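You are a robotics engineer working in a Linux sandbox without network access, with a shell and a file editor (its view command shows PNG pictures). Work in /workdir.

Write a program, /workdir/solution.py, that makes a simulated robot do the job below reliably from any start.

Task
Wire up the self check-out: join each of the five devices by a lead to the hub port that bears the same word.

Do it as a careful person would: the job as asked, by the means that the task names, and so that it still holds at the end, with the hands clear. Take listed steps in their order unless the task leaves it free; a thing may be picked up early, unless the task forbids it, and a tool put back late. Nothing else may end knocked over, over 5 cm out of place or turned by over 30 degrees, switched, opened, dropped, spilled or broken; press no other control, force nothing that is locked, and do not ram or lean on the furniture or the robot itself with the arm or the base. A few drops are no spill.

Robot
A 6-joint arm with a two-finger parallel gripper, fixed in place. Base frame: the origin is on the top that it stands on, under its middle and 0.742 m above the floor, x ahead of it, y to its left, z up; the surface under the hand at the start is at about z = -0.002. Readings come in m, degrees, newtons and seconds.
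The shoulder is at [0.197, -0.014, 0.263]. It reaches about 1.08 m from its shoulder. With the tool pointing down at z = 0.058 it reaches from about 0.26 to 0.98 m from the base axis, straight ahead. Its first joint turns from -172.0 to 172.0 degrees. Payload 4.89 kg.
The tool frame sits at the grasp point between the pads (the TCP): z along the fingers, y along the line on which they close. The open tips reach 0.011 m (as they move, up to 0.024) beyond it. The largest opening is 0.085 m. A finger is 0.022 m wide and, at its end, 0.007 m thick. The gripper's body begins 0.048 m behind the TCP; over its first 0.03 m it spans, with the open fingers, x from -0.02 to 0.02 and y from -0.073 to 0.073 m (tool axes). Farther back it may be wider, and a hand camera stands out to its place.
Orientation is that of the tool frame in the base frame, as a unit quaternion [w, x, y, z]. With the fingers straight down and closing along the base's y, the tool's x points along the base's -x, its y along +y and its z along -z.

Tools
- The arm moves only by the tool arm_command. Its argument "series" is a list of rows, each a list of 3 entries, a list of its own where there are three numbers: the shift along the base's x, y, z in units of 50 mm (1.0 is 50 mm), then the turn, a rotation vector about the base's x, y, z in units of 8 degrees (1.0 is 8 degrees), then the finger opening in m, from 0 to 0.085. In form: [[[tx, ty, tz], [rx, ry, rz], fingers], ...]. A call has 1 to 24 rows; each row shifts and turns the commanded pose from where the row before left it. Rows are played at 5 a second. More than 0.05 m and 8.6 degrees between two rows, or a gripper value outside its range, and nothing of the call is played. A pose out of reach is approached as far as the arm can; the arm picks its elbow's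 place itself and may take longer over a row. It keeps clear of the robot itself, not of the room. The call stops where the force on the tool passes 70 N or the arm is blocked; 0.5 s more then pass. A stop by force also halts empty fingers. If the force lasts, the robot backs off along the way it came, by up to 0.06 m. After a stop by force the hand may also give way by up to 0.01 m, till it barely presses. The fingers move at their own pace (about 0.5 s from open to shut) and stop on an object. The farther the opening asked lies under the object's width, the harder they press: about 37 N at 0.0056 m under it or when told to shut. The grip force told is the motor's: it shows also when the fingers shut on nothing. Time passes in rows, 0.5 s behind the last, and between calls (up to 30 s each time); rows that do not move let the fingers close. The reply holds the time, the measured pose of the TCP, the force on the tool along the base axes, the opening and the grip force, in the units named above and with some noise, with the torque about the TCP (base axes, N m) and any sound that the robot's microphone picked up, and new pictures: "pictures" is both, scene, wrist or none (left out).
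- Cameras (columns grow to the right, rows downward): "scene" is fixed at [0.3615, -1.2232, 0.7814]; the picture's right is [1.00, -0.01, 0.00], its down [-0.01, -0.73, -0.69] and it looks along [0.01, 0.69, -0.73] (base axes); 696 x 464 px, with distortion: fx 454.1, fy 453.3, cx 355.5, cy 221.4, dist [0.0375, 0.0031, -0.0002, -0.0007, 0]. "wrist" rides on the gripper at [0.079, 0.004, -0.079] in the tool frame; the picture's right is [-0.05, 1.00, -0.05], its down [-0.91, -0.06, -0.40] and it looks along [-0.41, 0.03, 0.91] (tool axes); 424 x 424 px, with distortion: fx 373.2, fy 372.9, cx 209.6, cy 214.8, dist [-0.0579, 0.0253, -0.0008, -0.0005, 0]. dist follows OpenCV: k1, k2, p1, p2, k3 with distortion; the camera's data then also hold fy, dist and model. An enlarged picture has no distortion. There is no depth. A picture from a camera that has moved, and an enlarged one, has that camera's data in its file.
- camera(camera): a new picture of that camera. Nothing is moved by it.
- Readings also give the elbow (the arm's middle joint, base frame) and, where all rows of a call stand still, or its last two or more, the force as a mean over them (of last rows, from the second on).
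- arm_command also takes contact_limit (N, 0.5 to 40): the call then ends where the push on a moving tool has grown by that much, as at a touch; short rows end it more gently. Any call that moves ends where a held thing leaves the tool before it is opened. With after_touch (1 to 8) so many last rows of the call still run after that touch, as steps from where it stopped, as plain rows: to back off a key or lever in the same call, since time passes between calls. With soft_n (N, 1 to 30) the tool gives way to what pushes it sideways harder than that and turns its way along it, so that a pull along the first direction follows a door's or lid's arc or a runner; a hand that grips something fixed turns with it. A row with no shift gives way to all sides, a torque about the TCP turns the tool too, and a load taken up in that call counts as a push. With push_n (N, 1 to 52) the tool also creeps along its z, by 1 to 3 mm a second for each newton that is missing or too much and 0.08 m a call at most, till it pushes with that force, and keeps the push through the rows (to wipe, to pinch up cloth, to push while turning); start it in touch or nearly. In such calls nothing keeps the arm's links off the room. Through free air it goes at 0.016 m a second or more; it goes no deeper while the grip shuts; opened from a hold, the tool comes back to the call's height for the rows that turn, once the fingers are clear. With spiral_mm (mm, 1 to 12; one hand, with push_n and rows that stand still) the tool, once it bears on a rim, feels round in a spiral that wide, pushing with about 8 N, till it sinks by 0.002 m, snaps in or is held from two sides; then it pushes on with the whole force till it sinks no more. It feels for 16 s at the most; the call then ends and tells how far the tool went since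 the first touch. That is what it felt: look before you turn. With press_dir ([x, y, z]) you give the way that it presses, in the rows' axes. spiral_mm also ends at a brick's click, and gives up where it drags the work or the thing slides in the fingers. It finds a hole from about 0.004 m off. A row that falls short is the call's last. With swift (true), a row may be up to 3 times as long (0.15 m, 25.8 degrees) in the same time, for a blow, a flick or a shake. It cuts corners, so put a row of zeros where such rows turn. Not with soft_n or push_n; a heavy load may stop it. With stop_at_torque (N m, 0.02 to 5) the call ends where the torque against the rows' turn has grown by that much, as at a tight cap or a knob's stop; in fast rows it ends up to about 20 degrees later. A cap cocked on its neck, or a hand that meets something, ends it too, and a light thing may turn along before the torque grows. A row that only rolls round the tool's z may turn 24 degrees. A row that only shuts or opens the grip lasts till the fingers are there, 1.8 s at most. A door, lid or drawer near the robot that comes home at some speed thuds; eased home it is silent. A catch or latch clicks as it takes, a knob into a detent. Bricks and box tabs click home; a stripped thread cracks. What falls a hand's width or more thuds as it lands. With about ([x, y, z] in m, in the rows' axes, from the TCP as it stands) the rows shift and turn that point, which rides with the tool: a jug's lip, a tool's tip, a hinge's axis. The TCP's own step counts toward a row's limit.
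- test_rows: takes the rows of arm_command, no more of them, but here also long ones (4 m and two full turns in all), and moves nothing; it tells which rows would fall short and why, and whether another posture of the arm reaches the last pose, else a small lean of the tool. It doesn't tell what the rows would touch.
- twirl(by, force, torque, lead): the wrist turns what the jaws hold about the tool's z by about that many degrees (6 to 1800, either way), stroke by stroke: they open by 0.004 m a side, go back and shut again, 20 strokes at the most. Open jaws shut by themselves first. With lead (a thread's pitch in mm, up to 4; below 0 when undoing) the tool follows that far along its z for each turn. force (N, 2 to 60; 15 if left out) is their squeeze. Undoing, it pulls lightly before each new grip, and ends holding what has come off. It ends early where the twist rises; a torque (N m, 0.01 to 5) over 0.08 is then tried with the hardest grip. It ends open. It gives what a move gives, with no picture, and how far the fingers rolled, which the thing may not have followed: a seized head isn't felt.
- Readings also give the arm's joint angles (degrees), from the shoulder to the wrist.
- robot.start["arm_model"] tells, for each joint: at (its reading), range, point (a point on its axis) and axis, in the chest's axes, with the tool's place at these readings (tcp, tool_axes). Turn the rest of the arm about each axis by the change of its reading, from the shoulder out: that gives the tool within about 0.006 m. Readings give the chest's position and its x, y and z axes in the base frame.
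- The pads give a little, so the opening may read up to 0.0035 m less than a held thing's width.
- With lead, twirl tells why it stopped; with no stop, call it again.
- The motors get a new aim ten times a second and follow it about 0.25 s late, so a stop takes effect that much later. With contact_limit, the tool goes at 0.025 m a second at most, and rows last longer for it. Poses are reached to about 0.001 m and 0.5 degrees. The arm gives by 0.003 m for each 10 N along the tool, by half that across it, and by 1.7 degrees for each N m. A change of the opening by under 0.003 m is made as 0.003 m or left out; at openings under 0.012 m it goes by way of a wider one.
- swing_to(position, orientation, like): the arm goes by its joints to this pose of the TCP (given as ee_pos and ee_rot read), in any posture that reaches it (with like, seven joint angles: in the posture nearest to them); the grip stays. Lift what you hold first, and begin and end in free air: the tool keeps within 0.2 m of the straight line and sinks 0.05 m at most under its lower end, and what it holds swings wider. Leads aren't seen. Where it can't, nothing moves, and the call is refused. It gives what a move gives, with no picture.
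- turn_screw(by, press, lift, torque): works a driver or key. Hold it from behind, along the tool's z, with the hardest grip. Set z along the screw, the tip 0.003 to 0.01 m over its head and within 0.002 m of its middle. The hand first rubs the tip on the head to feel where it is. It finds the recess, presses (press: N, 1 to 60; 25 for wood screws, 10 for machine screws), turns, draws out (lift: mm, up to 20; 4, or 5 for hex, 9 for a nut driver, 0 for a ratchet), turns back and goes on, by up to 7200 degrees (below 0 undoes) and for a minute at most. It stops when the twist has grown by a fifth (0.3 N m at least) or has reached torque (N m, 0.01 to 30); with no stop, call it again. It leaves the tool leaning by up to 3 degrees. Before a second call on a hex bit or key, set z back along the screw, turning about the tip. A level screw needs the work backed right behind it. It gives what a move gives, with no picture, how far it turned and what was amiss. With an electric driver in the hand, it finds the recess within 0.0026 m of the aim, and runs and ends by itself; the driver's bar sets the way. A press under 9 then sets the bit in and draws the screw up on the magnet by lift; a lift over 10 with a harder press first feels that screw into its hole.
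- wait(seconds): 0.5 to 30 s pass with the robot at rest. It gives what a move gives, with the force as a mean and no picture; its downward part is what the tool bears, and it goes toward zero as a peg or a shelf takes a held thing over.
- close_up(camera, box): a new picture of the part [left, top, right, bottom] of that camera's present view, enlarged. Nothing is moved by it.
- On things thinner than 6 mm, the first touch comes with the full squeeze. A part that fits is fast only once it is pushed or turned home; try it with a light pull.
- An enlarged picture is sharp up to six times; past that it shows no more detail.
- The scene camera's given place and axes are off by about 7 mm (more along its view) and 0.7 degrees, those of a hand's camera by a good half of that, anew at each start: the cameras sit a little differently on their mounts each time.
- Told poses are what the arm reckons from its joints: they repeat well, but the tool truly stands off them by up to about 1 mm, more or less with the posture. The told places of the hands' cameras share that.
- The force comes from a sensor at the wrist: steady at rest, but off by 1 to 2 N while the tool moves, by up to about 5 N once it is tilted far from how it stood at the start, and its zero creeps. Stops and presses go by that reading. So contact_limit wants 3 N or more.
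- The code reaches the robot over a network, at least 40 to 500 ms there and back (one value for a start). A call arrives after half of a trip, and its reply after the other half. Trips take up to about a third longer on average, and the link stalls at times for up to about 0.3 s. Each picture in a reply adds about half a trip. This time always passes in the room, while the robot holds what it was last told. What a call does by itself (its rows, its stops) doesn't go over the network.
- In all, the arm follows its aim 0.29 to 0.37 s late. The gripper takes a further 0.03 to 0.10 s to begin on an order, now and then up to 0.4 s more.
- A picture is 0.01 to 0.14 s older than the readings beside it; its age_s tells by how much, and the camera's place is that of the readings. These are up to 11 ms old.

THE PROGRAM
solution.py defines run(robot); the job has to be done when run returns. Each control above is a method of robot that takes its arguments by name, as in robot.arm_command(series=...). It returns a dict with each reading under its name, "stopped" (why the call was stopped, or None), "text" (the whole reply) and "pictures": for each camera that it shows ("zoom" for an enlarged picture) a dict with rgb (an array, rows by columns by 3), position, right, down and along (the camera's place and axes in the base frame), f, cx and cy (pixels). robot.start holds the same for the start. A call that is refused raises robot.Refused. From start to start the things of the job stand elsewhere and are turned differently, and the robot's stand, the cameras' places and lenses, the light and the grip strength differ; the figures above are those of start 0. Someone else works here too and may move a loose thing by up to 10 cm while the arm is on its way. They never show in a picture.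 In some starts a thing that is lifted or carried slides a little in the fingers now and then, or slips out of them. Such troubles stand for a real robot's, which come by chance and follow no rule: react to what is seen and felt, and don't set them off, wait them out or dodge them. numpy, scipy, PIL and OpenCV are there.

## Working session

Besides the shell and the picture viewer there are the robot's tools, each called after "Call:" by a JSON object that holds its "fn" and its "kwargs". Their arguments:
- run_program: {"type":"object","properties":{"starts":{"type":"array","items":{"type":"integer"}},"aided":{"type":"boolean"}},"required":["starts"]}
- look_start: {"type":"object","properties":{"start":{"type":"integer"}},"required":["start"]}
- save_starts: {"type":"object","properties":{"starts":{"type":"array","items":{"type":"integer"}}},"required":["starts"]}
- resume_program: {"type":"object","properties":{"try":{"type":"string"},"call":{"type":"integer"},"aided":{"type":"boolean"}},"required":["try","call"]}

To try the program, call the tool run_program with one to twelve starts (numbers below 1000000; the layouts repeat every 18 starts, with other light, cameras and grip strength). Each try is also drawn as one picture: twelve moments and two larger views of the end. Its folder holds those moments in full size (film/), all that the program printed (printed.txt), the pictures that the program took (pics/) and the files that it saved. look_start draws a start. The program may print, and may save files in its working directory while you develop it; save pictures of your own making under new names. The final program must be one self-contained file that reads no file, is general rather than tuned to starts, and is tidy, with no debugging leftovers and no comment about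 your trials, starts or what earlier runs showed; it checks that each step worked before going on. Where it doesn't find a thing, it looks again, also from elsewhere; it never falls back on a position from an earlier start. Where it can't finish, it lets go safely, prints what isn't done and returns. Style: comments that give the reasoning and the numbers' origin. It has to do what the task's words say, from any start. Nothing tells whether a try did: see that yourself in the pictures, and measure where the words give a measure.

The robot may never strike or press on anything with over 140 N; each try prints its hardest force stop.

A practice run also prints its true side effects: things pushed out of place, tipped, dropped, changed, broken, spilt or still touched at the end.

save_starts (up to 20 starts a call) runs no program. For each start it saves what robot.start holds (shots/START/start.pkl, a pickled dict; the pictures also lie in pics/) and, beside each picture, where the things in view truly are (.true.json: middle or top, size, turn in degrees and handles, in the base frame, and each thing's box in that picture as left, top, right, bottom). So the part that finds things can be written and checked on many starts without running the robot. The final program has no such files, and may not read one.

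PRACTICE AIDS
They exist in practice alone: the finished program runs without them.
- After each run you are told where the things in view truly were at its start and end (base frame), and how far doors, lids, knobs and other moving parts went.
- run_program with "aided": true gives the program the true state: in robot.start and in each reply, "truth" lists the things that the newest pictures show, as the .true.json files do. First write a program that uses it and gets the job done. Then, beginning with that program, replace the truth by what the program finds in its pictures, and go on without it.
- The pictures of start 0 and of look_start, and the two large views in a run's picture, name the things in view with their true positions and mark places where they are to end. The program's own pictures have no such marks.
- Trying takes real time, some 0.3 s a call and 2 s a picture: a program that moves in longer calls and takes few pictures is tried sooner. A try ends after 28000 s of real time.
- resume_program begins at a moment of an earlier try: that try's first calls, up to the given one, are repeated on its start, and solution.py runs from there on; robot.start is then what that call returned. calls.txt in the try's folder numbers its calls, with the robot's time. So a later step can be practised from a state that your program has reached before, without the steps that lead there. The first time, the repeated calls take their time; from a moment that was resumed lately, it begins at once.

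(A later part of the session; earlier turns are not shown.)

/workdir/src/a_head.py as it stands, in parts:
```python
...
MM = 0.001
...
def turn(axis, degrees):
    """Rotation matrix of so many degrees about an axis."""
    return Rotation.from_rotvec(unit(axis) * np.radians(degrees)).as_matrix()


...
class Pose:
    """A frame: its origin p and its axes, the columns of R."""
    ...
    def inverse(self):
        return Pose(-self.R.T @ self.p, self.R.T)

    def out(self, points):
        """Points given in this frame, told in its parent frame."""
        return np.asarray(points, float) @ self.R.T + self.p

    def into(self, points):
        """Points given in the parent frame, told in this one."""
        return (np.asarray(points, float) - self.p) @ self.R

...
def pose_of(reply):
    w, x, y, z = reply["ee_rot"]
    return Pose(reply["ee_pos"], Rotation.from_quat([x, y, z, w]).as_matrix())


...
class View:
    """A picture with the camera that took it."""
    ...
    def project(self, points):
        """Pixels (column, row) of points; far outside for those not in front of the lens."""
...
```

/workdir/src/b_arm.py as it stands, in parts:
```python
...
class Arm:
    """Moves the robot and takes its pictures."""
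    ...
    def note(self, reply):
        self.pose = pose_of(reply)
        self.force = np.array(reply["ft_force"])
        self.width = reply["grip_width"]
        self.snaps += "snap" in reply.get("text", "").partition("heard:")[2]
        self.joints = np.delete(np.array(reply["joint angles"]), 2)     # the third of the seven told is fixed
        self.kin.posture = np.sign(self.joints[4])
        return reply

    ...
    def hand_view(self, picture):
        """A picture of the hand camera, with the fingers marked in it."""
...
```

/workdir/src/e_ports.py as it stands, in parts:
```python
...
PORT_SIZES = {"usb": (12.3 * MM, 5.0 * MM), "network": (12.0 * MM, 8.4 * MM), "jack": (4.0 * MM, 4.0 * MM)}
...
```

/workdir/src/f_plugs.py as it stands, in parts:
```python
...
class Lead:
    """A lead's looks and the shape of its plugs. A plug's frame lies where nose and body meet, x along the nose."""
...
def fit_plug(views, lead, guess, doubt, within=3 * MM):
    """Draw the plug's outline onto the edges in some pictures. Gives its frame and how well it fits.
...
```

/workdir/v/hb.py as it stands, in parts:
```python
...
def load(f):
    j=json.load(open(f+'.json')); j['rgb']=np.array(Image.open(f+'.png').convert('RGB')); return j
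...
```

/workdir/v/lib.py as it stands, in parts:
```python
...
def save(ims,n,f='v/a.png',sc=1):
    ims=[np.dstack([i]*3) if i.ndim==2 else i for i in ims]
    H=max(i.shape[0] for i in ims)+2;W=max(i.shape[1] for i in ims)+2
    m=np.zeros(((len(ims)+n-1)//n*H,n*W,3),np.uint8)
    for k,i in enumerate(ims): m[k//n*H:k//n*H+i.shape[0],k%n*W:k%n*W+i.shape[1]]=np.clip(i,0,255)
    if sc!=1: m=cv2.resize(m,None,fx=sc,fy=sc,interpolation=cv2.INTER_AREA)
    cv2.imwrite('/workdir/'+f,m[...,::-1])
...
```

Call:
{"fn": "run_program", "kwargs": {"starts": [111,123,44,124,108,112,114,122], "aided": true}}

```text
start 111: the program ran to its end; ended at 380 s after 273 calls; force stops 0; side effects: the hand isn't clear of co yellow lead b; picture: runs/027_start111/film.png
truly, at the start (base frame, m): grey lead middle [0.706, -0.464, -0.006]; grey plug middle [0.629, -0.464, -0.003], turned 121.0 degrees; grey plug middle [0.66, -0.518, -0.003], turned 99.0 degrees; black lead middle [0.715, -0.395, -0.006]; black plug middle [0.549, -0.464, -0.003], turned 150.0 degrees; black plug middle [0.807, -0.545, -0.003], turned 158.0 degrees; yellow lead middle [0.312, -0.27, -0.006]; yellow plug middle [0.495, -0.438, -0.002], turned 160.0 degrees; yellow plug middle [0.097, -0.332, -0.002], turned -172.0 degrees; blue lead middle [0.34, -0.263, -0.004]; blue plug middle [0.452, -0.37, -0.002], turned -172.0 degrees; blue plug middle [0.209, -0.363, -0.002], turned 169.0 degrees; red lead middle [0.316, -0.324, -0.006]; red plug middle [0.364, -0.386, -0.003], turned -179.0 degrees; red plug middle [0.276, -0.382, -0.003], turned -170.0 degrees
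truly, at the end (base frame, m): grey lead middle [0.706, -0.464, -0.006]; grey plug middle [0.629, -0.464, -0.003], turned 121.0 degrees; grey plug middle [0.66, -0.518, -0.003], turned 99.0 degrees; black lead middle [0.715, -0.395, -0.006]; black plug middle [0.549, -0.464, -0.003], turned 150.0 degrees; black plug middle [0.807, -0.545, -0.003], turned 158.0 degrees; yellow lead middle [0.311, -0.306, -0.001]; yellow plug middle [0.495, -0.444, -0.002], turned 165.0 degrees; yellow plug middle [0.045, -0.436, 0.032], turned 168.0 degrees; blue lead middle [0.351, -0.256, -0.004]; blue plug middle [0.47, -0.363, -0.002], turned 180.0 degrees; blue plug middle [0.148, -0.279, -0.002], turned 119.0 degrees; red lead middle [0.294, -0.298, -0.006]; red plug middle [0.345, -0.383, -0.003], turned -174.0 degrees; red plug middle [0.194, -0.283, -0.003], turned 105.0 degrees
                                                                                                                                                                                                                                                                                                                                                                                                                                                                                                                                                                                                                                                                                                                                                                                                                                                                                                                                                                                                                                                                                                                                                                                                                                                                                                                                                                                                                                                                                                                                                                         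                                                                                                                                                                                                                                                                                                                                                                                                                                                                                                                                                                                                                                                                                                                                                                                                                                                                                                                                                                                                                         .

start 123: the program ran to its end; ended at 398 s after 326 calls; force stops 0; side effects: the hand isn't clear of co yellow lead b; picture: runs/027_start123/film.png
truly, at the start (base frame, m): grey lead middle [0.151, -0.372, -0.002]; grey plug middle [0.164, -0.45, -0.001], turned -124.0 degrees; grey plug middle [0.253, -0.345, -0.001], turned -84.0 degrees; black lead middle [0.176, -0.301, -0.001]; black plug middle [0.351, -0.434, -0.001], turned -95.0 degrees; black plug middle [0.208, -0.137, -0.001], turned -99.0 degrees; yellow lead middle [0.217, -0.696, -0.004]; yellow plug middle [0.326, -0.453, 0.0], turned -90.0 degrees; yellow plug middle [0.374, -0.871, 0.0], turned -86.0 degrees; blue lead middle [0.306, -0.675, -0.004]; blue plug middle [0.401, -0.558, 0.0], turned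 -88.0 degrees; blue plug middle [0.424, -0.77, 0.0], turned -80.0 degrees; red lead middle [0.298, -0.679, -0.004]; red plug middle [0.354, -0.646, 0.0], turned -112.0 degrees; red plug middle [0.355, -0.703, 0.0], turned -58.0 degrees
truly, at the end (base frame, m): grey lead middle [0.151, -0.372, -0.002]; grey plug middle [0.164, -0.45, -0.001], turned -124.0 degrees; grey plug middle [0.253, -0.345, -0.001], turned -84.0 degrees; black lead middle [0.176, -0.301, -0.001]; black plug middle [0.351, -0.434, -0.001], turned -95.0 degrees; black plug middle [0.208, -0.137, -0.001], turned -99.0 degrees; yellow lead middle [0.271, -0.695, 0.001]; yellow plug middle [0.326, -0.453, 0.0], turned -95.0 degrees; yellow plug middle [0.467, -0.876, 0.035], turned -80.0 degrees; blue lead middle [0.306, -0.675, -0.004]; blue plug middle [0.401, -0.558, 0.0], turned -88.0 degrees; blue plug middle [0.424, -0.77, 0.0], turned -80.0 degrees; red lead middle [0.298, -0.679, -0.004]; red plug middle [0.354, -0.646, 0.0], turned -112.0 degrees; red plug middle [0.355, -0.703, 0.0], turned -58.0 degrees
                                                                                                                                                                                                                                                                                                                                                                                                                                                                                                                                                                                                                                                                                                                                                                                                                                                                                                                                                                                                                                                                                                                                                                                                                                                                                                                                          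                                                                                                                                                                                                                                                                                                                                                                                                                                                                                                                                                                                                                                                                                                                                                                                                                                                                                                                                                                                                                                                                                                                                                                                                                                                        .

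start 44: the program ran to its end; ended at 869 s after 529 calls; force stops 0; side effects: the hand isn't clear of co yellow lead b; picture: runs/027_start44/film.png
truly, at the start (base frame, m): grey lead middle [0.265, -0.335, -0.003]; grey plug middle [0.35, -0.366, 0.0], turned -99.0 degrees; grey plug middle [0.314, -0.285, 0.0], turned -86.0 degrees; black lead middle [0.231, -0.289, -0.003]; black plug middle [0.352, -0.433, 0.0], turned -86.0 degrees; black plug middle [0.329, -0.129, 0.0], turned -86.0 degrees; yellow lead middle [0.291, -0.736, -0.002]; yellow plug middle [0.383, -0.576, 0.001], turned -94.0 degrees; yellow plug middle [0.488, -0.932, 0.0], turned -99.0 degrees; blue lead middle [0.252, -0.686, -0.001]; blue plug middle [0.365, -0.548, 0.0], turned -81.0 degrees; blue plug middle [0.332, -0.792, 0.001], turned -68.0 degrees; red lead middle [0.373, -0.71, -0.003]; red plug middle [0.403, -0.635, 0.0], turned -57.0 degrees; red plug middle [0.443, -0.724, 0.0], turned -56.0 degrees
truly, at the end (base frame, m): grey lead middle [0.265, -0.335, -0.003]; grey plug middle [0.35, -0.366, 0.0], turned -99.0 degrees; grey plug middle [0.314, -0.285, 0.0], turned -86.0 degrees; black lead middle [0.231, -0.289, -0.003]; black plug middle [0.352, -0.433, 0.0], turned -86.0 degrees; black plug middle [0.329, -0.129, 0.0], turned -86.0 degrees; yellow lead middle [0.298, -0.729, 0.003]; yellow plug middle [0.381, -0.573, 0.0], turned -102.0 degrees; yellow plug middle [0.5, -0.91, 0.033], turned -85.0 degrees; blue lead middle [0.23, -0.673, -0.003]; blue plug middle [0.365, -0.548, 0.0], turned -91.0 degrees; blue plug middle [0.239, -0.869, 0.0], turned -139.0 degrees; red lead middle [0.373, -0.71, -0.003]; red plug middle [0.443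, -0.724, 0.0], turned -56.0 degrees
                                                                                                                                                                                                                                                                                                                                                                                                                                                                                                                                                                                                                                                                                                                                                                                                                                                                                                                                                                                                                                                                                                                                                                                                                                                                                                                                                                                                                                                                                                                                                                                                                                                                                                                                                                                                                                                                                                                                                                                                                                                                                                                                                                                                                                                                                                                                                                                                                                                           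                                                                                                                                       .

start 124: the program ran to its end; ended at 113 s after 96 calls; force stops 0; side effects: none; picture: runs/027_start124/film.png
truly, at the start (base frame, m): grey lead middle [0.715, -0.233, -0.001]; grey plug middle [0.694, -0.315, 0.002], turned -152.0 degrees; grey plug middle [0.798, -0.267, 0.002], turned -149.0 degrees; black lead middle [0.731, -0.195, -0.001]; black plug middle [0.59, -0.35, 0.002], turned 178.0 degrees; black plug middle [0.935, -0.243, 0.002], turned -129.0 degrees; yellow lead middle [0.328, -0.208, -0.001]; yellow plug middle [0.574, -0.293, 0.003], turned -167.0 degrees; yellow plug middle [0.169, -0.375, 0.003], turned -137.0 degrees; blue lead middle [0.42, -0.238, -0.001]; blue plug middle [0.542, -0.33, 0.003], turned -174.0 degrees; blue plug middle [0.293, -0.355, 0.003], turned 163.0 degrees; red lead middle [0.328, -0.268, 0.001]; red plug middle [0.394, -0.265, 0.002], turned -131.0 degrees; red plug middle [0.371, -0.324, 0.002], turned -102.0 degrees
truly, at the end (base frame, m): grey lead middle [0.715, -0.233, -0.001]; grey plug middle [0.694, -0.315, 0.002], turned -152.0 degrees; grey plug middle [0.798, -0.267, 0.002], turned -149.0 degrees; black lead middle [0.731, -0.195, -0.001]; black plug middle [0.59, -0.35, 0.002], turned 178.0 degrees; black plug middle [0.935, -0.243, 0.002], turned -129.0 degrees; yellow lead middle [0.328, -0.208, -0.001]; yellow plug middle [0.574, -0.293, 0.003], turned -167.0 degrees; yellow plug middle [0.169, -0.375, 0.003], turned -137.0 degrees; blue lead middle [0.42, -0.238, -0.001]; blue plug middle [0.542, -0.33, 0.003], turned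 -174.0 degrees; blue plug middle [0.293, -0.355, 0.003], turned 163.0 degrees; red lead middle [0.328, -0.268, 0.001]; red plug middle [0.394, -0.265, 0.002], turned -131.0 degrees; red plug middle [0.371, -0.324, 0.002], turned -102.0 degrees
                                                                                                                                                                                                                                                                                                                                                                                                                                                                                                                                                                                                                                                                                                                                                                                                                                                                                                                                                                                                                                                                                                                                                                                                                                                                                                                                                                                                                                                                                                                                                                                                                                                                                                                                                                                                                                                                                                                                                                                                                                                                                                                                                                                                                                           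                                                                                                                                                                                                                                                                                                                                                       .

start 108: the program ran to its end; ended at 819 s after 681 calls; force stops 0; side effects: the hand isn't clear of co yellow lead b; picture: runs/027_start108/film.png
truly, at the start (base frame, m): grey lead middle [0.33, -0.25, 0.001]; grey plug middle [0.395, -0.307, 0.004], turned -95.0 degrees; grey plug middle [0.392, -0.221, 0.004], turned -117.0 degrees; black lead middle [0.248, -0.232, 0.001]; black plug middle [0.327, -0.394, 0.004], turned -102.0 degrees; black plug middle [0.397, -0.094, 0.004], turned -88.0 degrees; yellow lead middle [0.33, -0.689, 0.001]; yellow plug middle [0.438, -0.431, 0.004], turned -58.0 degrees; yellow plug middle [0.489, -0.922, 0.004], turned -98.0 degrees; blue lead middle [0.349, -0.699, 0.002]; blue plug middle [0.347, -0.53, 0.004], turned -48.0 degrees; blue plug middle [0.49, -0.728, 0.004], turned -36.0 degrees; red lead middle [0.408, -0.613, 0.001]; red plug middle [0.434, -0.546, 0.004], turned -58.0 degrees; red plug middle [0.465, -0.594, 0.004], turned -25.0 degrees
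truly, at the end (base frame, m): grey lead middle [0.33, -0.25, 0.001]; grey plug middle [0.395, -0.307, 0.004], turned -95.0 degrees; grey plug middle [0.392, -0.221, 0.004], turned -117.0 degrees; black lead middle [0.248, -0.232, 0.001]; black plug middle [0.327, -0.394, 0.004], turned -102.0 degrees; black plug middle [0.397, -0.094, 0.004], turned -88.0 degrees; yellow lead middle [0.374, -0.662, 0.006]; yellow plug middle [0.428, -0.426, 0.004], turned -71.0 degrees; yellow plug middle [0.585, -0.847, 0.038], turned -78.0 degrees; blue lead middle [0.349, -0.7, 0.001]; blue plug middle [0.347, -0.531, 0.004], turned -47.0 degrees; blue plug middle [0.49, -0.728, 0.004], turned -36.0 degrees; red lead middle [0.408, -0.613, 0.001]; red plug middle [0.433, -0.546, 0.004], turned -59.0 degrees; red plug middle [0.471, -0.597, 0.004], turned -32.0 degrees
                                                                                                                                                                                                                                                                                                                                                                                                                                                                                                                                                                                                                                                                                                                                                                                                                                                                                                                                                                                                                                                                                                                                                                                                                                                                                                                                                                                                                                                                                                                                                                                        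                                                                                                                                                                                                                                                                                                                                                                                                                                                                                                                                                                                                                                                                                                                                                                                                                                                                                                                                                                                                          .

start 112: the program ran to its end; ended at 1389 s after 770 calls; force stops 0; side effects: the hand isn't clear of co black lead b; picture: runs/027_start112/film.png
truly, at the start (base frame, m): grey lead middle [0.744, -0.429, -0.006]; grey plug middle [0.659, -0.456, -0.003], turned 150.0 degrees; grey plug middle [0.75, -0.499, -0.003], turned 122.0 degrees; black lead middle [0.744, -0.295, -0.005]; black plug middle [0.551, -0.363, -0.003], turned 162.0 degrees; black plug middle [0.896, -0.424, -0.003], turned 174.0 degrees; yellow lead middle [0.408, -0.276, -0.006]; yellow plug middle [0.559, -0.43, -0.003], turned 158.0 degrees; yellow plug middle [0.147, -0.263, -0.003], turned 132.0 degrees; blue lead middle [0.298, -0.364, -0.006]; blue plug middle [0.434, -0.447, -0.003], turned -172.0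 degrees; blue plug middle [0.223, -0.464, -0.003], turned -126.0 degrees; red lead middle [0.353, -0.353, -0.006]; red plug middle [0.402, -0.405, -0.003], turned 175.0 degrees; red plug middle [0.325, -0.414, -0.003], turned -152.0 degrees
truly, at the end (base frame, m): grey lead middle [0.718, -0.487, 0.013]; grey plug middle [0.738, -0.52, 0.03], turned -116.0 degrees; grey plug middle [0.724, -0.558, 0.029], turned 166.0 degrees; black lead middle [0.771, -0.436, 0.005]; black plug middle [0.54, -0.363, -0.003], turned 99.0 degrees; black plug middle [0.86, -0.583, 0.031], turned 170.0 degrees; yellow lead middle [0.362, -0.32, -0.002]; yellow plug middle [0.56, -0.435, -0.003], turned 165.0 degrees; yellow plug middle [0.096, -0.452, 0.031], turned 170.0 degrees; blue lead middle [0.362, -0.399, 0.008]; blue plug middle [0.464, -0.515, 0.03], turned 170.0 degrees; blue plug middle [0.212, -0.473, 0.031], turned 170.0 degrees; red lead middle [0.376, -0.442, 0.025]; red plug middle [0.418, -0.508, 0.031], turned 170.0 degrees; red plug middle [0.315, -0.489, 0.03], turned 170.0 degrees
                                                                                                                                                                                                                                                                                                                                                                                                                                                                                                                                                                                                                                                                                                                                                                                                                                                                                                                                                                                                                                                                                                                                                                                                                                                                                                                                        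                                                                                                                                                                                                                                                                                                                                                                                                                                                                                                                                                                                                                                                                                                                                                                                                                                                                                                                                                                                                                                                                                                                                                                                                                                                          .

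start 114: the program ran to its end; ended at 943 s after 555 calls; force stops 0; side effects: the hand isn't clear of co yellow lead b; picture: runs/027_start114/film.png
truly, at the start (base frame, m): grey lead middle [0.703, -0.462, 0.001]; grey plug middle [0.622, -0.421, 0.004], turned 99.0 degrees; grey plug middle [0.654, -0.521, 0.004], turned 91.0 degrees; black lead middle [0.683, -0.349, 0.002]; black plug middle [0.481, -0.397, 0.004], turned 145.0 degrees; black plug middle [0.812, -0.506, 0.004], turned 177.0 degrees; yellow lead middle [0.347, -0.294, 0.002]; yellow plug middle [0.536, -0.469, 0.005], turned 167.0 degrees; yellow plug middle [0.115, -0.369, 0.005], turned 166.0 degrees; blue lead middle [0.337, -0.297, 0.004]; blue plug middle [0.405, -0.411, 0.005], turned 145.0 degrees; blue plug middle [0.19, -0.373, 0.005], turned 158.0 degrees; red lead middle [0.264, -0.365, 0.001]; red plug middle [0.303, -0.436, 0.004], turned 174.0 degrees; red plug middle [0.208, -0.409, 0.004], turned 173.0 degrees
truly, at the end (base frame, m): grey lead middle [0.703, -0.462, 0.001]; grey plug middle [0.622, -0.421, 0.004], turned 99.0 degrees; grey plug middle [0.654, -0.521, 0.004], turned 91.0 degrees; black lead middle [0.678, -0.35, 0.002]; black plug middle [0.48, -0.396, 0.004], turned 151.0 degrees; black plug middle [0.812, -0.506, 0.004], turned 177.0 degrees; yellow lead middle [0.321, -0.32, 0.008]; yellow plug middle [0.535, -0.464, 0.005], turned 176.0 degrees; yellow plug middle [0.033, -0.423, 0.038], turned 165.0 degrees; blue lead middle [0.332, -0.301, 0.001]; blue plug middle [0.406, -0.412, 0.005], turned 144.0 degrees; blue plug middle [0.189, -0.378, 0.005], turned 162.0 degrees; red lead middle [0.264, -0.365, 0.001]; red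 plug middle [0.303, -0.436, 0.004], turned 174.0 degrees; red plug middle [0.208, -0.409, 0.004], turned 173.0 degrees
                                                                                                                                                                                                                                                                                                                                                                                                                                                                                                                                                                                                                                                                                                                                                                                                                                                                                                                                                                                                                                                                                                                                                                                                                                                                                                                                                                                                                                                                                                                                                                                                                                                                                                                                                                                                                                                                                                                                                                                                                                                                                                                                                                                                                                                                                                                                                                        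                                                                                                                                                                                                                          .

start 122: the program ran to its end; ended at 362 s after 242 calls; force stops 0; side effects: the hand isn't clear of co yellow lead a; picture: runs/027_start122/film.png
truly, at the start (base frame, m): grey lead middle [0.212, -0.368, 0.001]; grey plug middle [0.287, -0.412, 0.004], turned -78.0 degrees; grey plug middle [0.264, -0.299, 0.004], turned -79.0 degrees; black lead middle [0.137, -0.401, 0.001]; black plug middle [0.296, -0.496, 0.004], turned -36.0 degrees; black plug middle [0.174, -0.23, 0.004], turned -68.0 degrees; yellow lead middle [0.112, -0.707, 0.001]; yellow plug middle [0.142, -0.568, 0.005], turned -133.0 degrees; yellow plug middle [0.332, -0.885, 0.005], turned -95.0 degrees; blue lead middle [0.217, -0.669, 0.002]; blue plug middle [0.318, -0.55, 0.005], turned -93.0 degrees; blue plug middle [0.321, -0.805, 0.005], turned -102.0 degrees; red lead middle [0.221, -0.743, 0.002]; red plug middle [0.226, -0.658, 0.005], turned -35.0 degrees; red plug middle [0.279, -0.731, 0.005], turned -22.0 degrees
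truly, at the end (base frame, m): grey lead middle [0.212, -0.368, 0.001]; grey plug middle [0.264, -0.299, 0.004], turned -79.0 degrees; black lead middle [0.137, -0.401, 0.001]; black plug middle [0.294, -0.492, 0.004], turned -33.0 degrees; black plug middle [0.174, -0.23, 0.004], turned -68.0 degrees; yellow lead middle [0.225, -0.73, 0.01]; yellow plug middle [0.37, -0.93, 0.038], turned -87.0 degrees; yellow plug middle [0.319, -0.504, 0.006], turned -46.0 degrees; blue lead middle [0.217, -0.669, 0.002]; blue plug middle [0.318, -0.55, 0.005], turned -93.0 degrees; blue plug middle [0.32, -0.805, 0.005], turned -101.0 degrees; red lead middle [0.221, -0.743, 0.002]; red plug middle [0.228, -0.661, 0.005], turned -39.0 degrees; red plug middle [0.279, -0.731, 0.005], turned -22.0 degrees
                                                                                                                                                                                                                                                                                                                                                                                                                                                                                                                                                                                                                                                                                                                                                                                                                                                                                                                                                                                                                                                                                                                                                                                                                                                                                                                                                                                                                                                                                                                                                                                                                                                          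                                                                                                                                                                                                                                                                                                                                                                                                                                                                                                                                                                                                                                                                                                                                                                                                                                                                                                                                        .
```

```bash
cd /workdir && for d in runs/027_*; do echo $d; grep -E '^(hub|==|  hand|  push|  caught|the|found|  PRESS|[A-Za-z]*Error)' $d/printed.txt | grep -v CUT | head -16 | cut -c1-200; done
```

```text
runs/027_start108
hub True 6 [ 510. -435.    0.] 12.0
== [133] 9 yellow (35, 0, 0, -15) o13 post 1  at [-111.  -58.  -20.] -> [-70.  82.  25.]
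== [149] 9 yellow (25, 0) o4 post 1  at [-68.  81.  21.] FIX
  hand [-0. -0. -0.  0.  0. -0.] q 0.93 w 15.4 T [ 0.7 -0.6 -0.7] y-0 t90
  push  -10.8:2 -10.2:3 -8.3:3 -7.7:4 -6.4:5 -5.4:7 | yz [-0.2  0.5]
  caught False [-0.6, -4.6, -1.3, 0.8]
  hand [-0.6 -0.  -0.1  0.  -0.9 -0. ] q 0.96 w 15.4 T [ 0.8 -0.8  0.2] y-0 t90
  push  -10.6:2 -8.8:3 -7.7:3 -6.8:5 -5.7:7 | yz [-0.1  0.6]
  caught False [-1.4, -4.7, -1.6, -0.5]
  hand [-0. -0.  0.  0.  0. -0.] q 0.95 w 15.4 T [ 0.6 -0.5 -0.3] y-0 t89
  push  -11.0:1 -9.1:4(3,0) -8.4:4 -7.3:6 -6.9:9 -6.4:11 -6.3:14 -5.2:19 | yz [0.1 1.5]
  caught False [-0.2, -4.8, -1.6, -1.7]
  hand [ 0.   0.1 -0.   0.   0.   0. ] q 0.81 w 15.4 T [ 0.3  0.  -0.2] y-0 t88
  push  -12.0:5(1,3) -11.6:8(2,3) -8.0:4(2,5) -7.3:4(1,4) -6.5:6(1,3) -5.6:7 | yz [0.1 0.8]
  caught False [-0.4, -3.7, -0.5, -0.4]
  hand [-0.  0.  0.  0.  0.  0.] q 0.94 w 15.4 T [ 0.9 -0.8 -0.1] y-0 t89
runs/027_start111
hub True 6 [ 449. -533.    0.] -103.0
== [177] 9 yellow (-5, 0, 0, 0) o4 post 1  at [-114.   31.   21.] -> [-100.   71.   25.]
== [192] 9 yellow (10, 0) o4 post 1  at [-100.   70.   26.] FIX
  hand [ 0.  -0.3  0.  -0.   0.  -0. ] q 0.80 w 15.3 T [ 0.7  0.1 -0.2] y0 t90
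  push  -11.4:3 -10.4:5 -9.3:6(0,3) -7.6:5 -7.2:7 -6.4:10 -5.6:11 | yz [0.1 0.6]
  caught False [-0.5, -4.3, -0.6, -1.0]
  hand [ 0.3 -0.1  0.3 -0.  -0.5  0. ] q 0.78 w 15.3 T [-0.   0.2 -0.2] y0 t90
  push  -10.8:1 -10.3:3 -9.3:6 -7.2:5 -6.7:7 -6.2:10 -6.0:12 -4.7:14 | yz [0.2 0.5]
  caught True [-0.3, -4.4, 0.4, 0.5]
  hand [ 0.  -0.1  0.  -0.  -0.   0. ] q 0.91 w 19.5 T [ 0.1 -0.5 -0.2] y1 t91
  push  -10.8:2 -9.9:3 -8.6:6 -7.0:5 -6.4:8 -5.7:12 -5.1:14 -3.0:11 -0.8:12* -0.8:14 | yz [ 0.1 -0.1]
runs/027_start112
hub True 6 [ 506. -521.    0.] -100.0
== [133] 0 black (25, 0) o3 post 1  at [-162.    9.    4.] FIX
  hand [-0.   0.1  0.   0.  -0.   0. ] q 0.65 w 16.8 T [-0.1  0.8  0.7] y-0 t90
  push  -7.6:2 -7.3:4 -6.1:6 -5.8:10 -4.7:12 -4.4:15 -3.7:13 | yz [-0.4  0.2]
  caught False [1.6, -1.2, 0.8, 1.4]
the black lead at its device: something holds the plug back
== [173] 0 black (10, 0) o9 post 1  at [ -22. -319.  -36.] FIX
  hand [ 0.  -0.3  0.  -0.   0.   0. ] q 0.74 w 16.8 T [ 0.7 -0.4 -0.6] y-0 t94
  push  -7.2:4 -6.6:6 -5.7:10 -4.6:11 -4.6:14 -3.2:14 | yz [ 0.7 -1. ]
  caught False [1.1, -3.3, 0.0, 0.3]
the black lead at its device: something holds the plug back
== [264] 9 yellow (-10, 0, 0, 15) o13 post 1  at [-197.    9.  -38.] -> [-130.   29.  -25.]
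== [279] 9 yellow (15, 0) o3 post 1  at [-128.   33.   -7.] 
  hand [ 0.   0.1  0.   0.  -0.   0. ] q 0.84 w 14.9 T [-1.  -0.2  1.3] y-0 t90
  push  -9.2:3 -8.6:4 -7.8:6 -5.9:5 -5.4:8 -4.9:9 -4.2:12 -1.2:10 0.2:10* 0.6:13 | yz [-0.1 -0.6]
== [314] 1 grey (25, 0) o3 post 1  at [-68.   6. -48.] 
runs/027_start114
hub True 6 [ 434. -534.    0.] -104.0
== [124] 9 yellow (15, 0) o4 post 1  at [-74.  66.   1.] FIX
  hand [ 0.  0. -0.  0.  0.  0.] q 0.89 w 14.8 T [ 0.3 -0.4 -0.1] y-0 t90
  push  -10.1:2 -9.6:4 -8.0:4 -7.2:6 -6.8:8 -5.6:12 | yz [0.1 0.6]
  caught False [-0.9, -3.4, -1.6, -1.5]
  hand [-0.5  0.2 -0.1 -0.  -0.6 -0.1] q 0.89 w 14.8 T [0.7 0.1 0.3] y-1 t91
  push  -10.8:3 -10.3:5 -8.4:4 -7.5:7 -7.2:9 -6.2:12 -5.2:16(-2,3) | yz [0.4 0.5]
  caught True [0.3, -6.0, -1.7, -3.0]
  hand [-0.   0.1  0.   0.  -0.   0. ] q 0.51 w 17.9 T [0.8 1.3 0.9] y1 t90
  push  -12.9:7 | yz [1.  0.1]
  hand [ 1.1  0.1  0.1 -0.   0.8 -0.1] q 0.62 w 17.9 T [-0.4  1.   1.2] y-0 t90
  push  -10.4:3 -10.4:6 -10.4:14 | yz [-0.4 -0.8]
  hand [-0.   0.1  0.  -0.   0.  -0. ] q 0.63 w 17.9 T [0.3 0.9 0.5] y-1 t91
  push  -11.7:4 -11.7:7 -11.6:12 | yz [-0.5  1.6]
  hand [ 0.   0.1  0.  -0.  -0.  -0. ] q 0.63 w 17.9 T [0.1 0.3 0.8] y-1 t91
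  push  -10.7:4 -10.6:8(-0,3) -10.4:14 | yz [-0.3 -0.8]
runs/027_start122
hub True 6 [ 350. -504.    0.] 2.5
== [124] 9 yellow (25, 0) o3 post 1  at [-35.  45.  -8.] FIX
  hand [0. 0. 0. 0. 0. 0.] q 0.94 w 14.8 T [-0.2 -0.5 -1. ] y-0 t90
  push  -9.5:3 -8.9:5 -7.9:5 -5.9:6 -5.8:8 -4.5:12 | yz [ 0.  -0.1]
  caught False [-1.1, -4.0, -0.6, -0.6]
the yellow lead at its device: something holds the plug back
== [169] 9 yellow (10, 0) o9 post 1  at [-207.  367.  -39.] FIX
  hand [-0.  0. -0. -0. -0. -0.] q 0.84 w 14.8 T [-0.3  0.3 -0.3] y1 t90
  push  -9.7:1 -8.7:2 -7.9:4 -6.0:3 -5.1:5 | yz [ 0.2 -0.1]
  caught False [-0.6, -2.6, -0.7, -0.8]
  hand [-0.3 -0.2  0.2  0.  -1.2  0.1] q 0.92 w 14.8 T [ 0.1 -0.1 -0.3] y1 t90
  push  -10.2:1 -9.1:3 -7.9:4 -6.4:4 -5.7:5 -4.7:7 | yz [0.2 0.3]
  caught True [0.1, -4.8, -0.6, -0.6]
  hand [ 0.  -0.4  0.  -0.  -0.  -0. ] q 0.66 w 18.7 T [ 0.2 -0.5 -0.3] y-0 t90
  push  -9.0:3 -7.7:4 -6.4:4 -5.6:5 -5.1:7 -4.2:9 -3.1:10 -1.6:9 0.4:9* 0.9:11 | yz [-0.   0.2]
runs/027_start123
hub True 7 [ 401. -456.    0.] 7.5
== [166] 9 yellow (25, 0) o3 post 1  at [-91.  19.  -5.] FIX
  hand [ 0.  0. -0.  0.  0. -0.] q 0.91 w 15.5 T [-0.9 -0.2 -0.5] y-1 t90
  push  -10.3:1 -8.6:3 -7.7:3 -6.5:4 -5.4:6 | yz [0.1 0.4]
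  caught False [-0.5, -3.7, -0.8, -0.5]
  hand [-0.4 -0.  -0.2  0.  -0.4 -0. ] q 0.96 w 15.5 T [-0.7 -0.5 -0. ] y0 t90
  push  -11.2:1 -10.5:3 -9.1:4 -7.1:3 -6.6:5(3,0) -5.8:6 | yz [0.2 0.3]
  caught False [-0.8, -5.0, -1.4, -1.4]
  hand [ 0.  0. -0.  0.  0.  0.] q 0.96 w 15.5 T [ 0.1 -0.8 -0.4] y0 t89
  push  -11.6:3 -10.4:3 -9.4:4(4,1) -7.4:4 -6.6:7 -6.3:9 -5.4:12 | yz [-0.2  1.5]
  caught False [-1.0, -4.9, -1.2, -0.6]
  hand [ 0. -0. -0.  0.  0.  0.] q 0.96 w 15.5 T [-0.8 -0.4 -0.4] y-1 t87
  push  -12.7:5 -12.7:9 | yz [-0.3 -2.1]
  hand [ 0. -0. -0. -0. -0.  0.] q 0.86 w 15.5 T [-0.7 -0.4  0.3] y-1 t87
  push  -11.5:2 -10.7:5 -10.7:9 -10.7:14 -10.7:18(3,2) | yz [0.3 0.6]
  hand [ 0.  0. -0. -0. -0. -0.] q 0.96 w 15.5 T [-0.5 -0.7 -0.5] y-0 t89
runs/027_start124
hub True 6 [ 561. -408.    0.] -85.5
runs/027_start44
hub True 6 [ 475. -486.    0.] 3.5
== [122] 9 yellow (40, 0, 0, -15) o13 post 1  at [-14. -24. -13.] -> [-100.  -44.  -25.]
== [138] 9 yellow (30, 0, -8, -15) o13 post 1  at [-96. -42.  -9.] -> [-100.   78.    0.]
== [153] 9 yellow (10, 0) o3 post 1  at [-97.  87.  32.] FIX
  hand [ 0.  -0.3  0.  -0.   0.  -0. ] q 0.66 w 14.7 T [-0.3 -0.9 -0.4] y0 t90
  push  -10.4:2 -8.8:4 -8.3:5 -6.6:5 -5.6:8 | yz [-0.   0.3]
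  caught False [0.3, -1.8, 0.2, 0.4]
  hand [ 0.3 -0.1  0.4  0.  -0.7  0. ] q 0.65 w 14.7 T [-0.   0.   0.2] y-0 t90
  push  -10.3:1 -9.8:5 -8.4:5 -6.5:5 -5.9:7 -5.2:10 | yz [-0.   0.6]
  caught False [0.5, -2.6, 0.1, 0.1]
  hand [ 0.  -0.1  0.  -0.   0.   0. ] q 0.59 w 14.7 T [-0.9  0.1  0. ] y-0 t89
  push  -9.4:4 -8.7:5 -6.6:4 -6.0:7 -5.1:10 | yz [-0.1  0.9]
  caught True [1.3, -3.6, 2.8, 3.8]
  hand [-0.   0.1  0.  -0.  -0.   0. ] q 0.87 w 18.7 T [-0.  -0.2  0.7] y1 t91
  push  -9.8:3 -9.7:7 -9.7:9 -9.7:12(3,-0) | yz [-0.2 -0.5]
  hand [-0.   0.2 -0.5  0.   0.4  0.1] q 0.56 w 18.7 T [-0.4  0.1  0.5] y1 t91
```

```bash
cd /workdir && export OMP_NUM_THREADS=1 && cat > v/cg.py <<'EOF'
exec(open('/workdir/v/hb.py').read())
ims=[]
for f in sorted(glob.glob('runs/%s*/log.pkl'%sys.argv[1])):
    L=pickle.load(open(f,'rb')); d=f[:-7]
    fs=sorted(glob.glob(d+'pics/*.json'),key=lambda f:(int(f.split('/')[-1].split('_')[0]),f)); fs=[x for x in fs if 'true' not in x]
    jobs=[i for i,e in enumerate(L) if e['name']=='mark' and e['tag']=='job']+[len(L)]
    S=[e['data']['state'] for e in L if e['name']=='mark' and e['tag']=='state'][0]; row=Pose(S['hp'],S['hR'])
    for a,b in zip(jobs,jobs[1:]):
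        V=[]
        for i in range(a,b):
            e=L[i]
            if 'grip_width' in e.get('out',{}): last=e['out']
            if e['name']=='mark' and e['tag']=='view' and e['data']['held'] and abs((Pose(*e['data']['P']).inverse()@pose_of(last)).R[2,1])>0.3: V.append(i)
        if not V: continue
        lead=Lead(L[a]['data']['lead'],np.ptp(row.into([p for _,p in S['ports'][2:7]])[:,1])/0.192)
        W=[e['out'] for e in L[a:V[0]] if 'grip_width' in e.get('out',{})][-4:]
        snap=any('snap' in e.get('out',{}).get('text','') for e in L[V[0]:b])
        print(d[5:-1],L[a]['call'],'D %.1f'%(np.hypot(lead.width,lead.height)*1e3),[round(o['grip_width']*1e3,1) for o in W],'F',(W[0]['ft_force']@row.R).round(0),'pecks',len(V),'snap',snap)
        v=View(load(fs[L[V[0]+1]['pic']][:-5]),Pose(S['cp'],S['cR'])); port=Pose(S['ports'][L[a]['data']['k']][1],row.R)
        im=(255*(v.rgb/255)**0.6).astype(np.uint8).copy(); w,h=PORT_SIZES[lead.kind]
        cv2.polylines(im,[v.project(port.out([(0,-w/2,-h/2),(0,w/2,-h/2),(0,w/2,h/2),(0,-w/2,h/2)])).astype(np.int32)],True,(255,0,0),1)
        n=im.shape[0]; im=cv2.resize(im[int(n*.2):int(n*.8),int(n*.28):int(n*.72)],(220,300)); cv2.putText(im,'%s %d p%d'%(d[14:-1],L[a]['call'],len(V)),(2,14),0,0.5,(255,0,255),1); ims.append(im)
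ims+=[ims[0]*0]*(-len(ims)%6)
Image.fromarray(np.vstack([np.hstack(ims[k:k+6]) for k in range(0,len(ims),6)])).save('v/a.png')
EOF
python3 v/cg.py 02[0135] | cut -c1-100; python3 v/cg.py 027
```

```text
020_start18 138 D 19.4 [19.1, 19.1, 19.1, 18.7] F [ 3. -1. -1.] pecks 1 snap True
020_start21 195 D 19.8 [19.6, 19.6, 19.2, 19.2] F [-1. -1.  1.] pecks 1 snap True
020_start22 130 D 19.6 [19.5, 19.5, 19.5, 19.5] F [-0.  1.  1.] pecks 1 snap True
020_start33 123 D 20.1 [19.7, 19.7, 19.7, 19.7] F [-1. -2. -0.] pecks 1 snap True
021_start24 126 D 19.1 [18.7, 18.7, 18.7, 18.7] F [-1.  1. -1.] pecks 1 snap True
021_start26 195 D 19.0 [18.8, 18.8, 18.8, 18.8] F [ 2. -2. -1.] pecks 1 snap True
023_start32 132 D 19.0 [18.9, 18.9, 18.9, 18.9] F [-0.  2.  1.] pecks 1 snap True
023_start39 143 D 19.7 [19.5, 19.2, 19.2, 19.2] F [-0. -1.  2.] pecks 1 snap True
023_start40 137 D 19.6 [19.5, 19.5, 19.5, 19.5] F [-1.  0. -1.] pecks 1 snap True
023_start44 156 D 19.0 [18.7, 18.5, 18.5, 18.5] F [1. 1. 1.] pecks 9 snap False
023_start44 354 D 19.0 [18.7, 18.7, 18.7, 18.7] F [-2.  1.  1.] pecks 1 snap True
023_start50 138 D 19.1 [18.7, 18.7, 18.7, 18.7] F [-1. -1.  2.] pecks 1 snap True
023_start51 164 D 20.1 [20.0, 20.0, 19.6, 19.6] F [-1.  2. -1.] pecks 1 snap True
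023_start54 139 D 19.4 [19.4, 19.4, 18.6, 18.6] F [-2. -3. -0.] pecks 1 snap True
025_start111 153 D 19.8 [19.5, 19.5, 19.2, 19.2] F [ 1. -2.  1.] pecks 1 snap True
025_start123 183 D 20.1 [19.4, 19.4, 19.4, 19.4] F [-4. -0.  2.] pecks 1 snap True
027_start108 568 D 19.4 [19.5, 19.5, 19.2, 19.2] F [-0.  0.  0.] pecks 1 snap True
027_start111 192 D 19.8 [20.1, 19.5, 19.5, 19.5] F [-1. -2.  1.] pecks 1 snap True
027_start112 714 D 19.6 [19.6, 19.6, 19.6, 19.6] F [1. 1. 1.] pecks 1 snap True
027_start114 124 D 19.1 [19.1, 18.7, 17.9, 17.9] F [-1. -1.  2.] pecks 9 snap False
027_start114 309 D 19.1 [19.1, 19.1, 17.9, 17.9] F [-2. -3.  4.] pecks 9 snap False
027_start114 472 D 19.1 [18.7, 18.7, 18.7, 18.7] F [-1. -0.  2.] pecks 1 snap True
027_start122 169 D 19.1 [19.2, 19.2, 18.7, 18.7] F [-0.  1.  3.] pecks 1 snap True
027_start123 166 D 20.1 [20.2, 20.2, 20.2, 20.2] F [-3. -0.  3.] pecks 1 snap TrueTraceback (most recent call last):
  File "/workdir/v/cg.py", line 7, in <module>
    S=[e['data']['state'] for e in L if e['name']=='mark' and e['tag']=='state'][0]; row=Pose(S['hp'],S['hR'])
      ~~~~~~~~~~~~~~~~~~~~~~~~~~~~~~~~~~~~~~~~~~~~~~~~~~~~~~~~~~~~~~~~~~~~~~~~~~^^^
IndexError: list index out of range
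```

View /workdir/v/a.png

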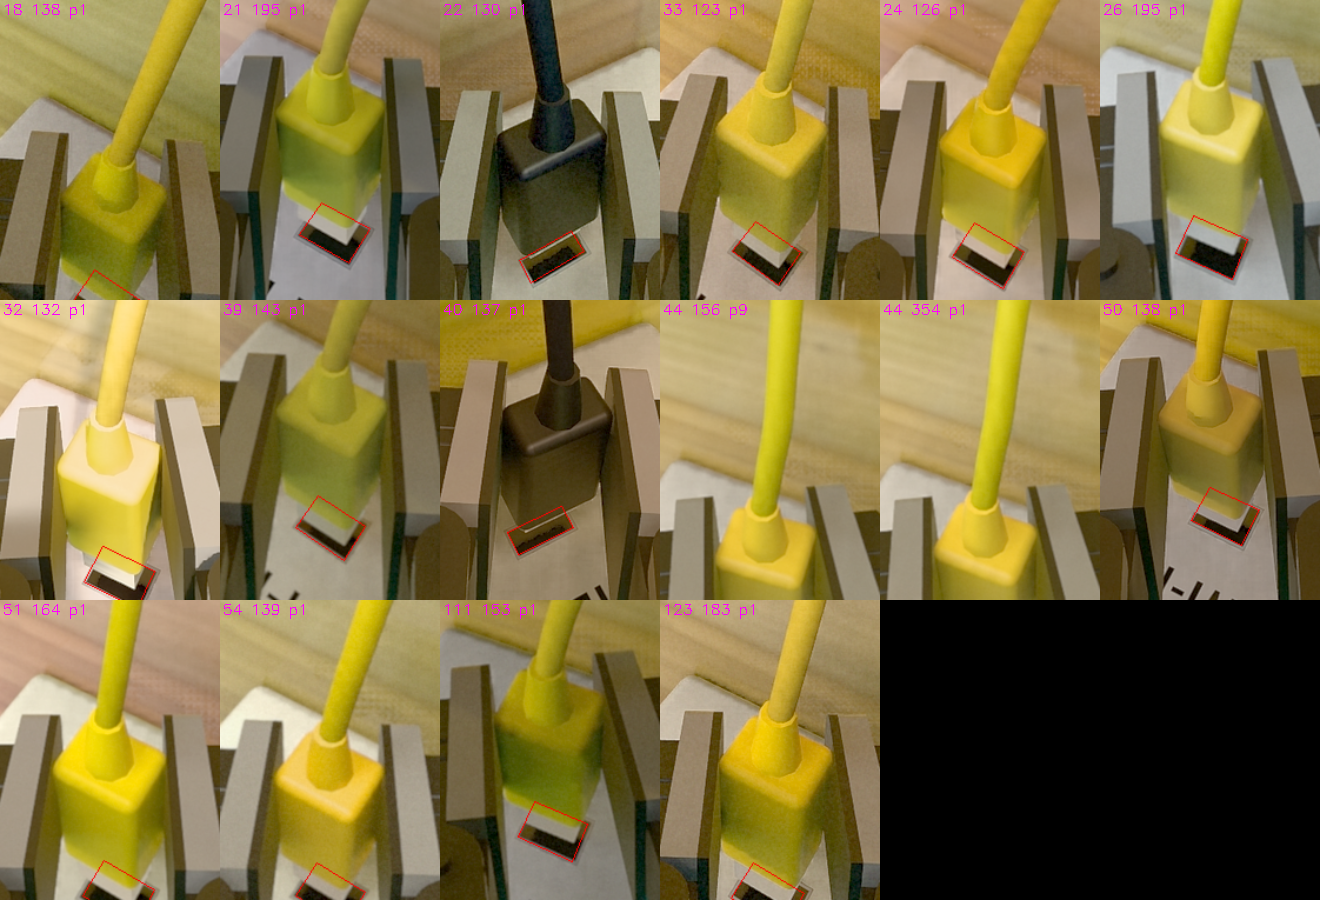

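```bash
cd /workdir && export OMP_NUM_THREADS=1 && sed -i "s/^    S=\[e\['data'\]/    if len(jobs)<2: continue\n    S=[e['data']/; s/int(n\*.2):int(n\*.8)/int(n*.3):int(n*.9)/" v/cg.py && python3 v/cg.py 027 | tail -4
```

```text
027_start122 169 D 19.1 [19.2, 19.2, 18.7, 18.7] F [-0.  1.  3.] pecks 1 snap True
027_start123 166 D 20.1 [20.2, 20.2, 20.2, 20.2] F [-3. -0.  3.] pecks 1 snap True
027_start44 153 D 19.0 [18.7, 18.7, 18.7, 18.7] F [1. 2. 1.] pecks 9 snap False
027_start44 419 D 19.0 [19.2, 19.2, 18.7, 18.7] F [0. 2. 1.] pecks 1 snap True
```

View /workdir/v/a.png

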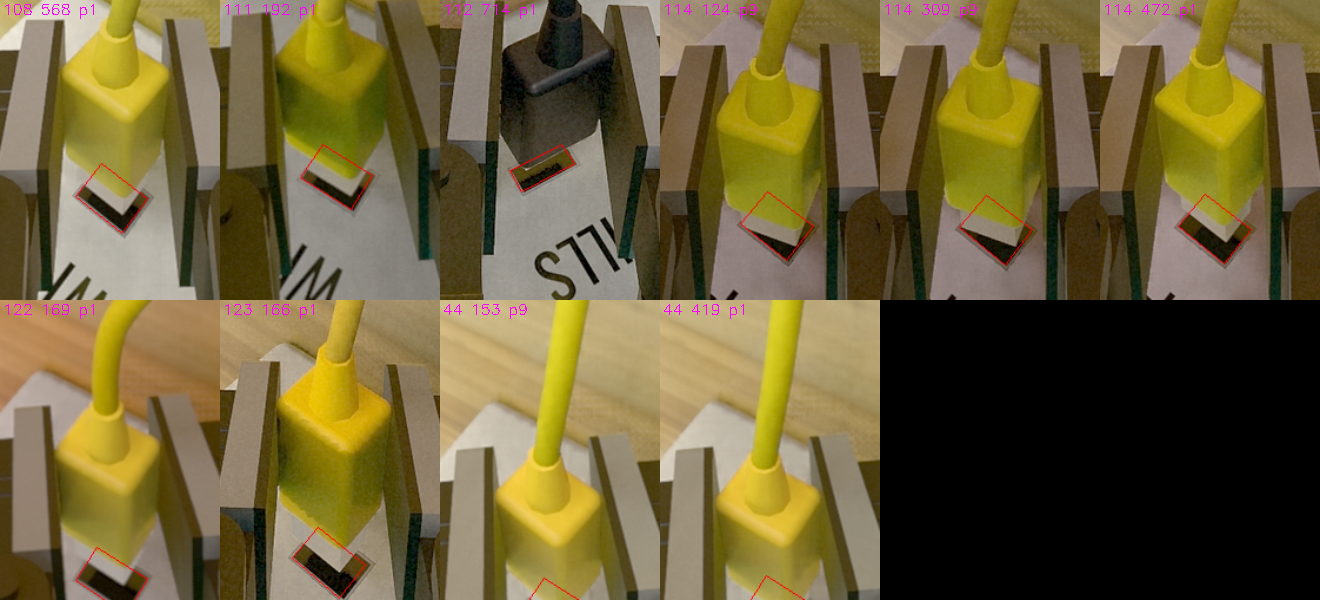

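```bash
cd /workdir && export OMP_NUM_THREADS=1 && cat > v/ro.py <<'EOF'
exec(open('/workdir/v/hb.py').read())
C=[]
for f in sorted(glob.glob('runs/02[0-9]*/log.pkl')):
    L=pickle.load(open(f,'rb')); d=f[:-7]
    fs=sorted(glob.glob(d+'pics/*.json'),key=lambda f:(int(f.split('/')[-1].split('_')[0]),f)); fs=[x for x in fs if 'true' not in x]
    if not L[0]['out']['pictures'] or len(fs)!=max(e.get('pic',0) for e in L)+1: continue
    for i,e in enumerate(L):
        if e['name']=='mark' and e['tag']=='state': S=e['data']['state']
        if e['name']=='mark' and e['tag']=='job': c=0; job=e['call']
        if 'grip_width' in e.get('out',{}): last=e['out']
        if e['name']=='mark' and e['tag']=='view' and e['data']['held']:
            P=Pose(*e['data']['P']); o=L[i+1]
            if abs((P.inverse()@pose_of(last)).R[2,1])<0.3: continue
            c+=1
            if c>2: continue
            row=Pose(S['hp'],S['hR']); lead=Lead(e['data']['lead'],np.ptp(row.into([p for _,p in S['ports'][2:7]])[:,1])/0.192)
            a=Arm.__new__(Arm); a.correction=Pose(S['cp'],S['cR']); a.pose=pose_of(last); a.width=last['grip_width']
            v=a.hand_view(load(fs[o['pic']][:-5])); out=[]
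            rolls=range(-40,21,5)
            for r in rolls:
                Q,q=fit_plug([v],lead,P@Pose(rot=turn((1,0,0),r)),(1.5,0.7,1,0.1,3,2),2*MM); out.append(q)
            print(d[6:-1],job,c,'w%.1f'%(a.width*1e3),' '.join('%2d'%(x*100) for x in out),'->',rolls[int(np.argmax(out))])
EOF
python3 v/ro.py
```

```text
20_start18 138 1 w18.7 53 45 38 44 54 74 89 85 91 90 86 78 61 -> 0
20_start21 195 1 w19.2 36 42 42 52 44 69 85 89 90 83 87 77 61 -> 0
20_start22 130 1 w19.5 30 36 44 46 43 53 65 66 72 84 72 58 43 -> 5
20_start33 123 1 w19.7 43 46 42 50 60 68 79 75 80 87 86 68 57 -> 5
21_start24 126 1 w18.7 38 47 39 41 57 54 65 59 86 74 78 72 63 -> 0
21_start26 195 1 w18.8 23 42 47 50 57 56 75 83 79 81 79 69 60 -> -5
23_start32 132 1 w18.9 44 39 33 43 62 80 76 69 72 73 71 71 52 -> -15
23_start39 143 1 w19.2 40 41 42 53 55 69 78 85 86 82 85 75 58 -> 0
23_start40 137 1 w19.5 21 29 40 40 48 47 57 58 71 69 71 45 45 -> 10
23_start44 156 1 w18.5 33 40 54 58 61 68 65 65 66 81 69 40 44 -> 5
23_start44 156 2 w14.7 74 91 92 83 89 72 49 51 29 32 42 32 28 -> -30
23_start44 354 1 w18.7 46 30 49 59 55 68 71 72 73 80 80 67 47 -> 10
23_start50 138 1 w18.7 43 42 39 40 52 61 67 67 68 75 61 54 52 -> 5
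23_start51 164 1 w19.6 46 44 43 45 49 67 84 91 92 93 42 80 62 -> 5
23_start54 139 1 w18.6 38 40 33 56 54 54 74 70 83 90 90 74 23 -> 5
25_start111 153 1 w19.2 51 45 48 59 60 67 71 73 85 87 44 52 57 -> 5
25_start123 183 1 w19.4 28 34 60 55 56 60 71 57 57 50 46 61 55 -> -10
27_start108 568 1 w19.2 39 45 47 53 54 67 73 76 71 68 68 66 54 -> -5
27_start111 192 1 w19.5 47 53 39 44 55 73 76 86 86 77 85 80 61 -> -5
27_start112 714 1 w19.6 34 37 14 20 54 51 52 59 58 56 63 59 64 -> 20
27_start114 124 1 w17.9 39 26 32 89 88 88 85 73 63 64 57 44 37 -> -25
27_start114 124 2 w17.9 37 26 28 87 88 89 85 74 62 57 44 15 38 -> -15
27_start114 309 1 w17.9 41 50 71 89 89 86 88 79 62 48 43 20 39 -> -20
27_start114 309 2 w17.9 41 66 80 88 88 88 88 76 62 58 53 28 30 -> -20
27_start114 472 1 w18.7 41 51 46 54 66 80 88 88 88 89 86 66 49 -> 5
27_start122 169 1 w18.7 53 38 47 54 60 61 82 72 87 82 74 70 57 -> 0
27_start123 166 1 w20.2 48 46 46 53 63 72 73 75 72 73 68 68 54 -> -5
27_start44 153 1 w18.7 48 40 37 40 42 53 71 64 87 70 68 63 59 -> 0
27_start44 153 2 w18.7 37 44 45 36 34 43 48 62 61 63 62 63 64 -> 20
27_start44 419 1 w18.7 39 42 34 46 66 77 84 82 75 70 72 67 62 -> -10
```

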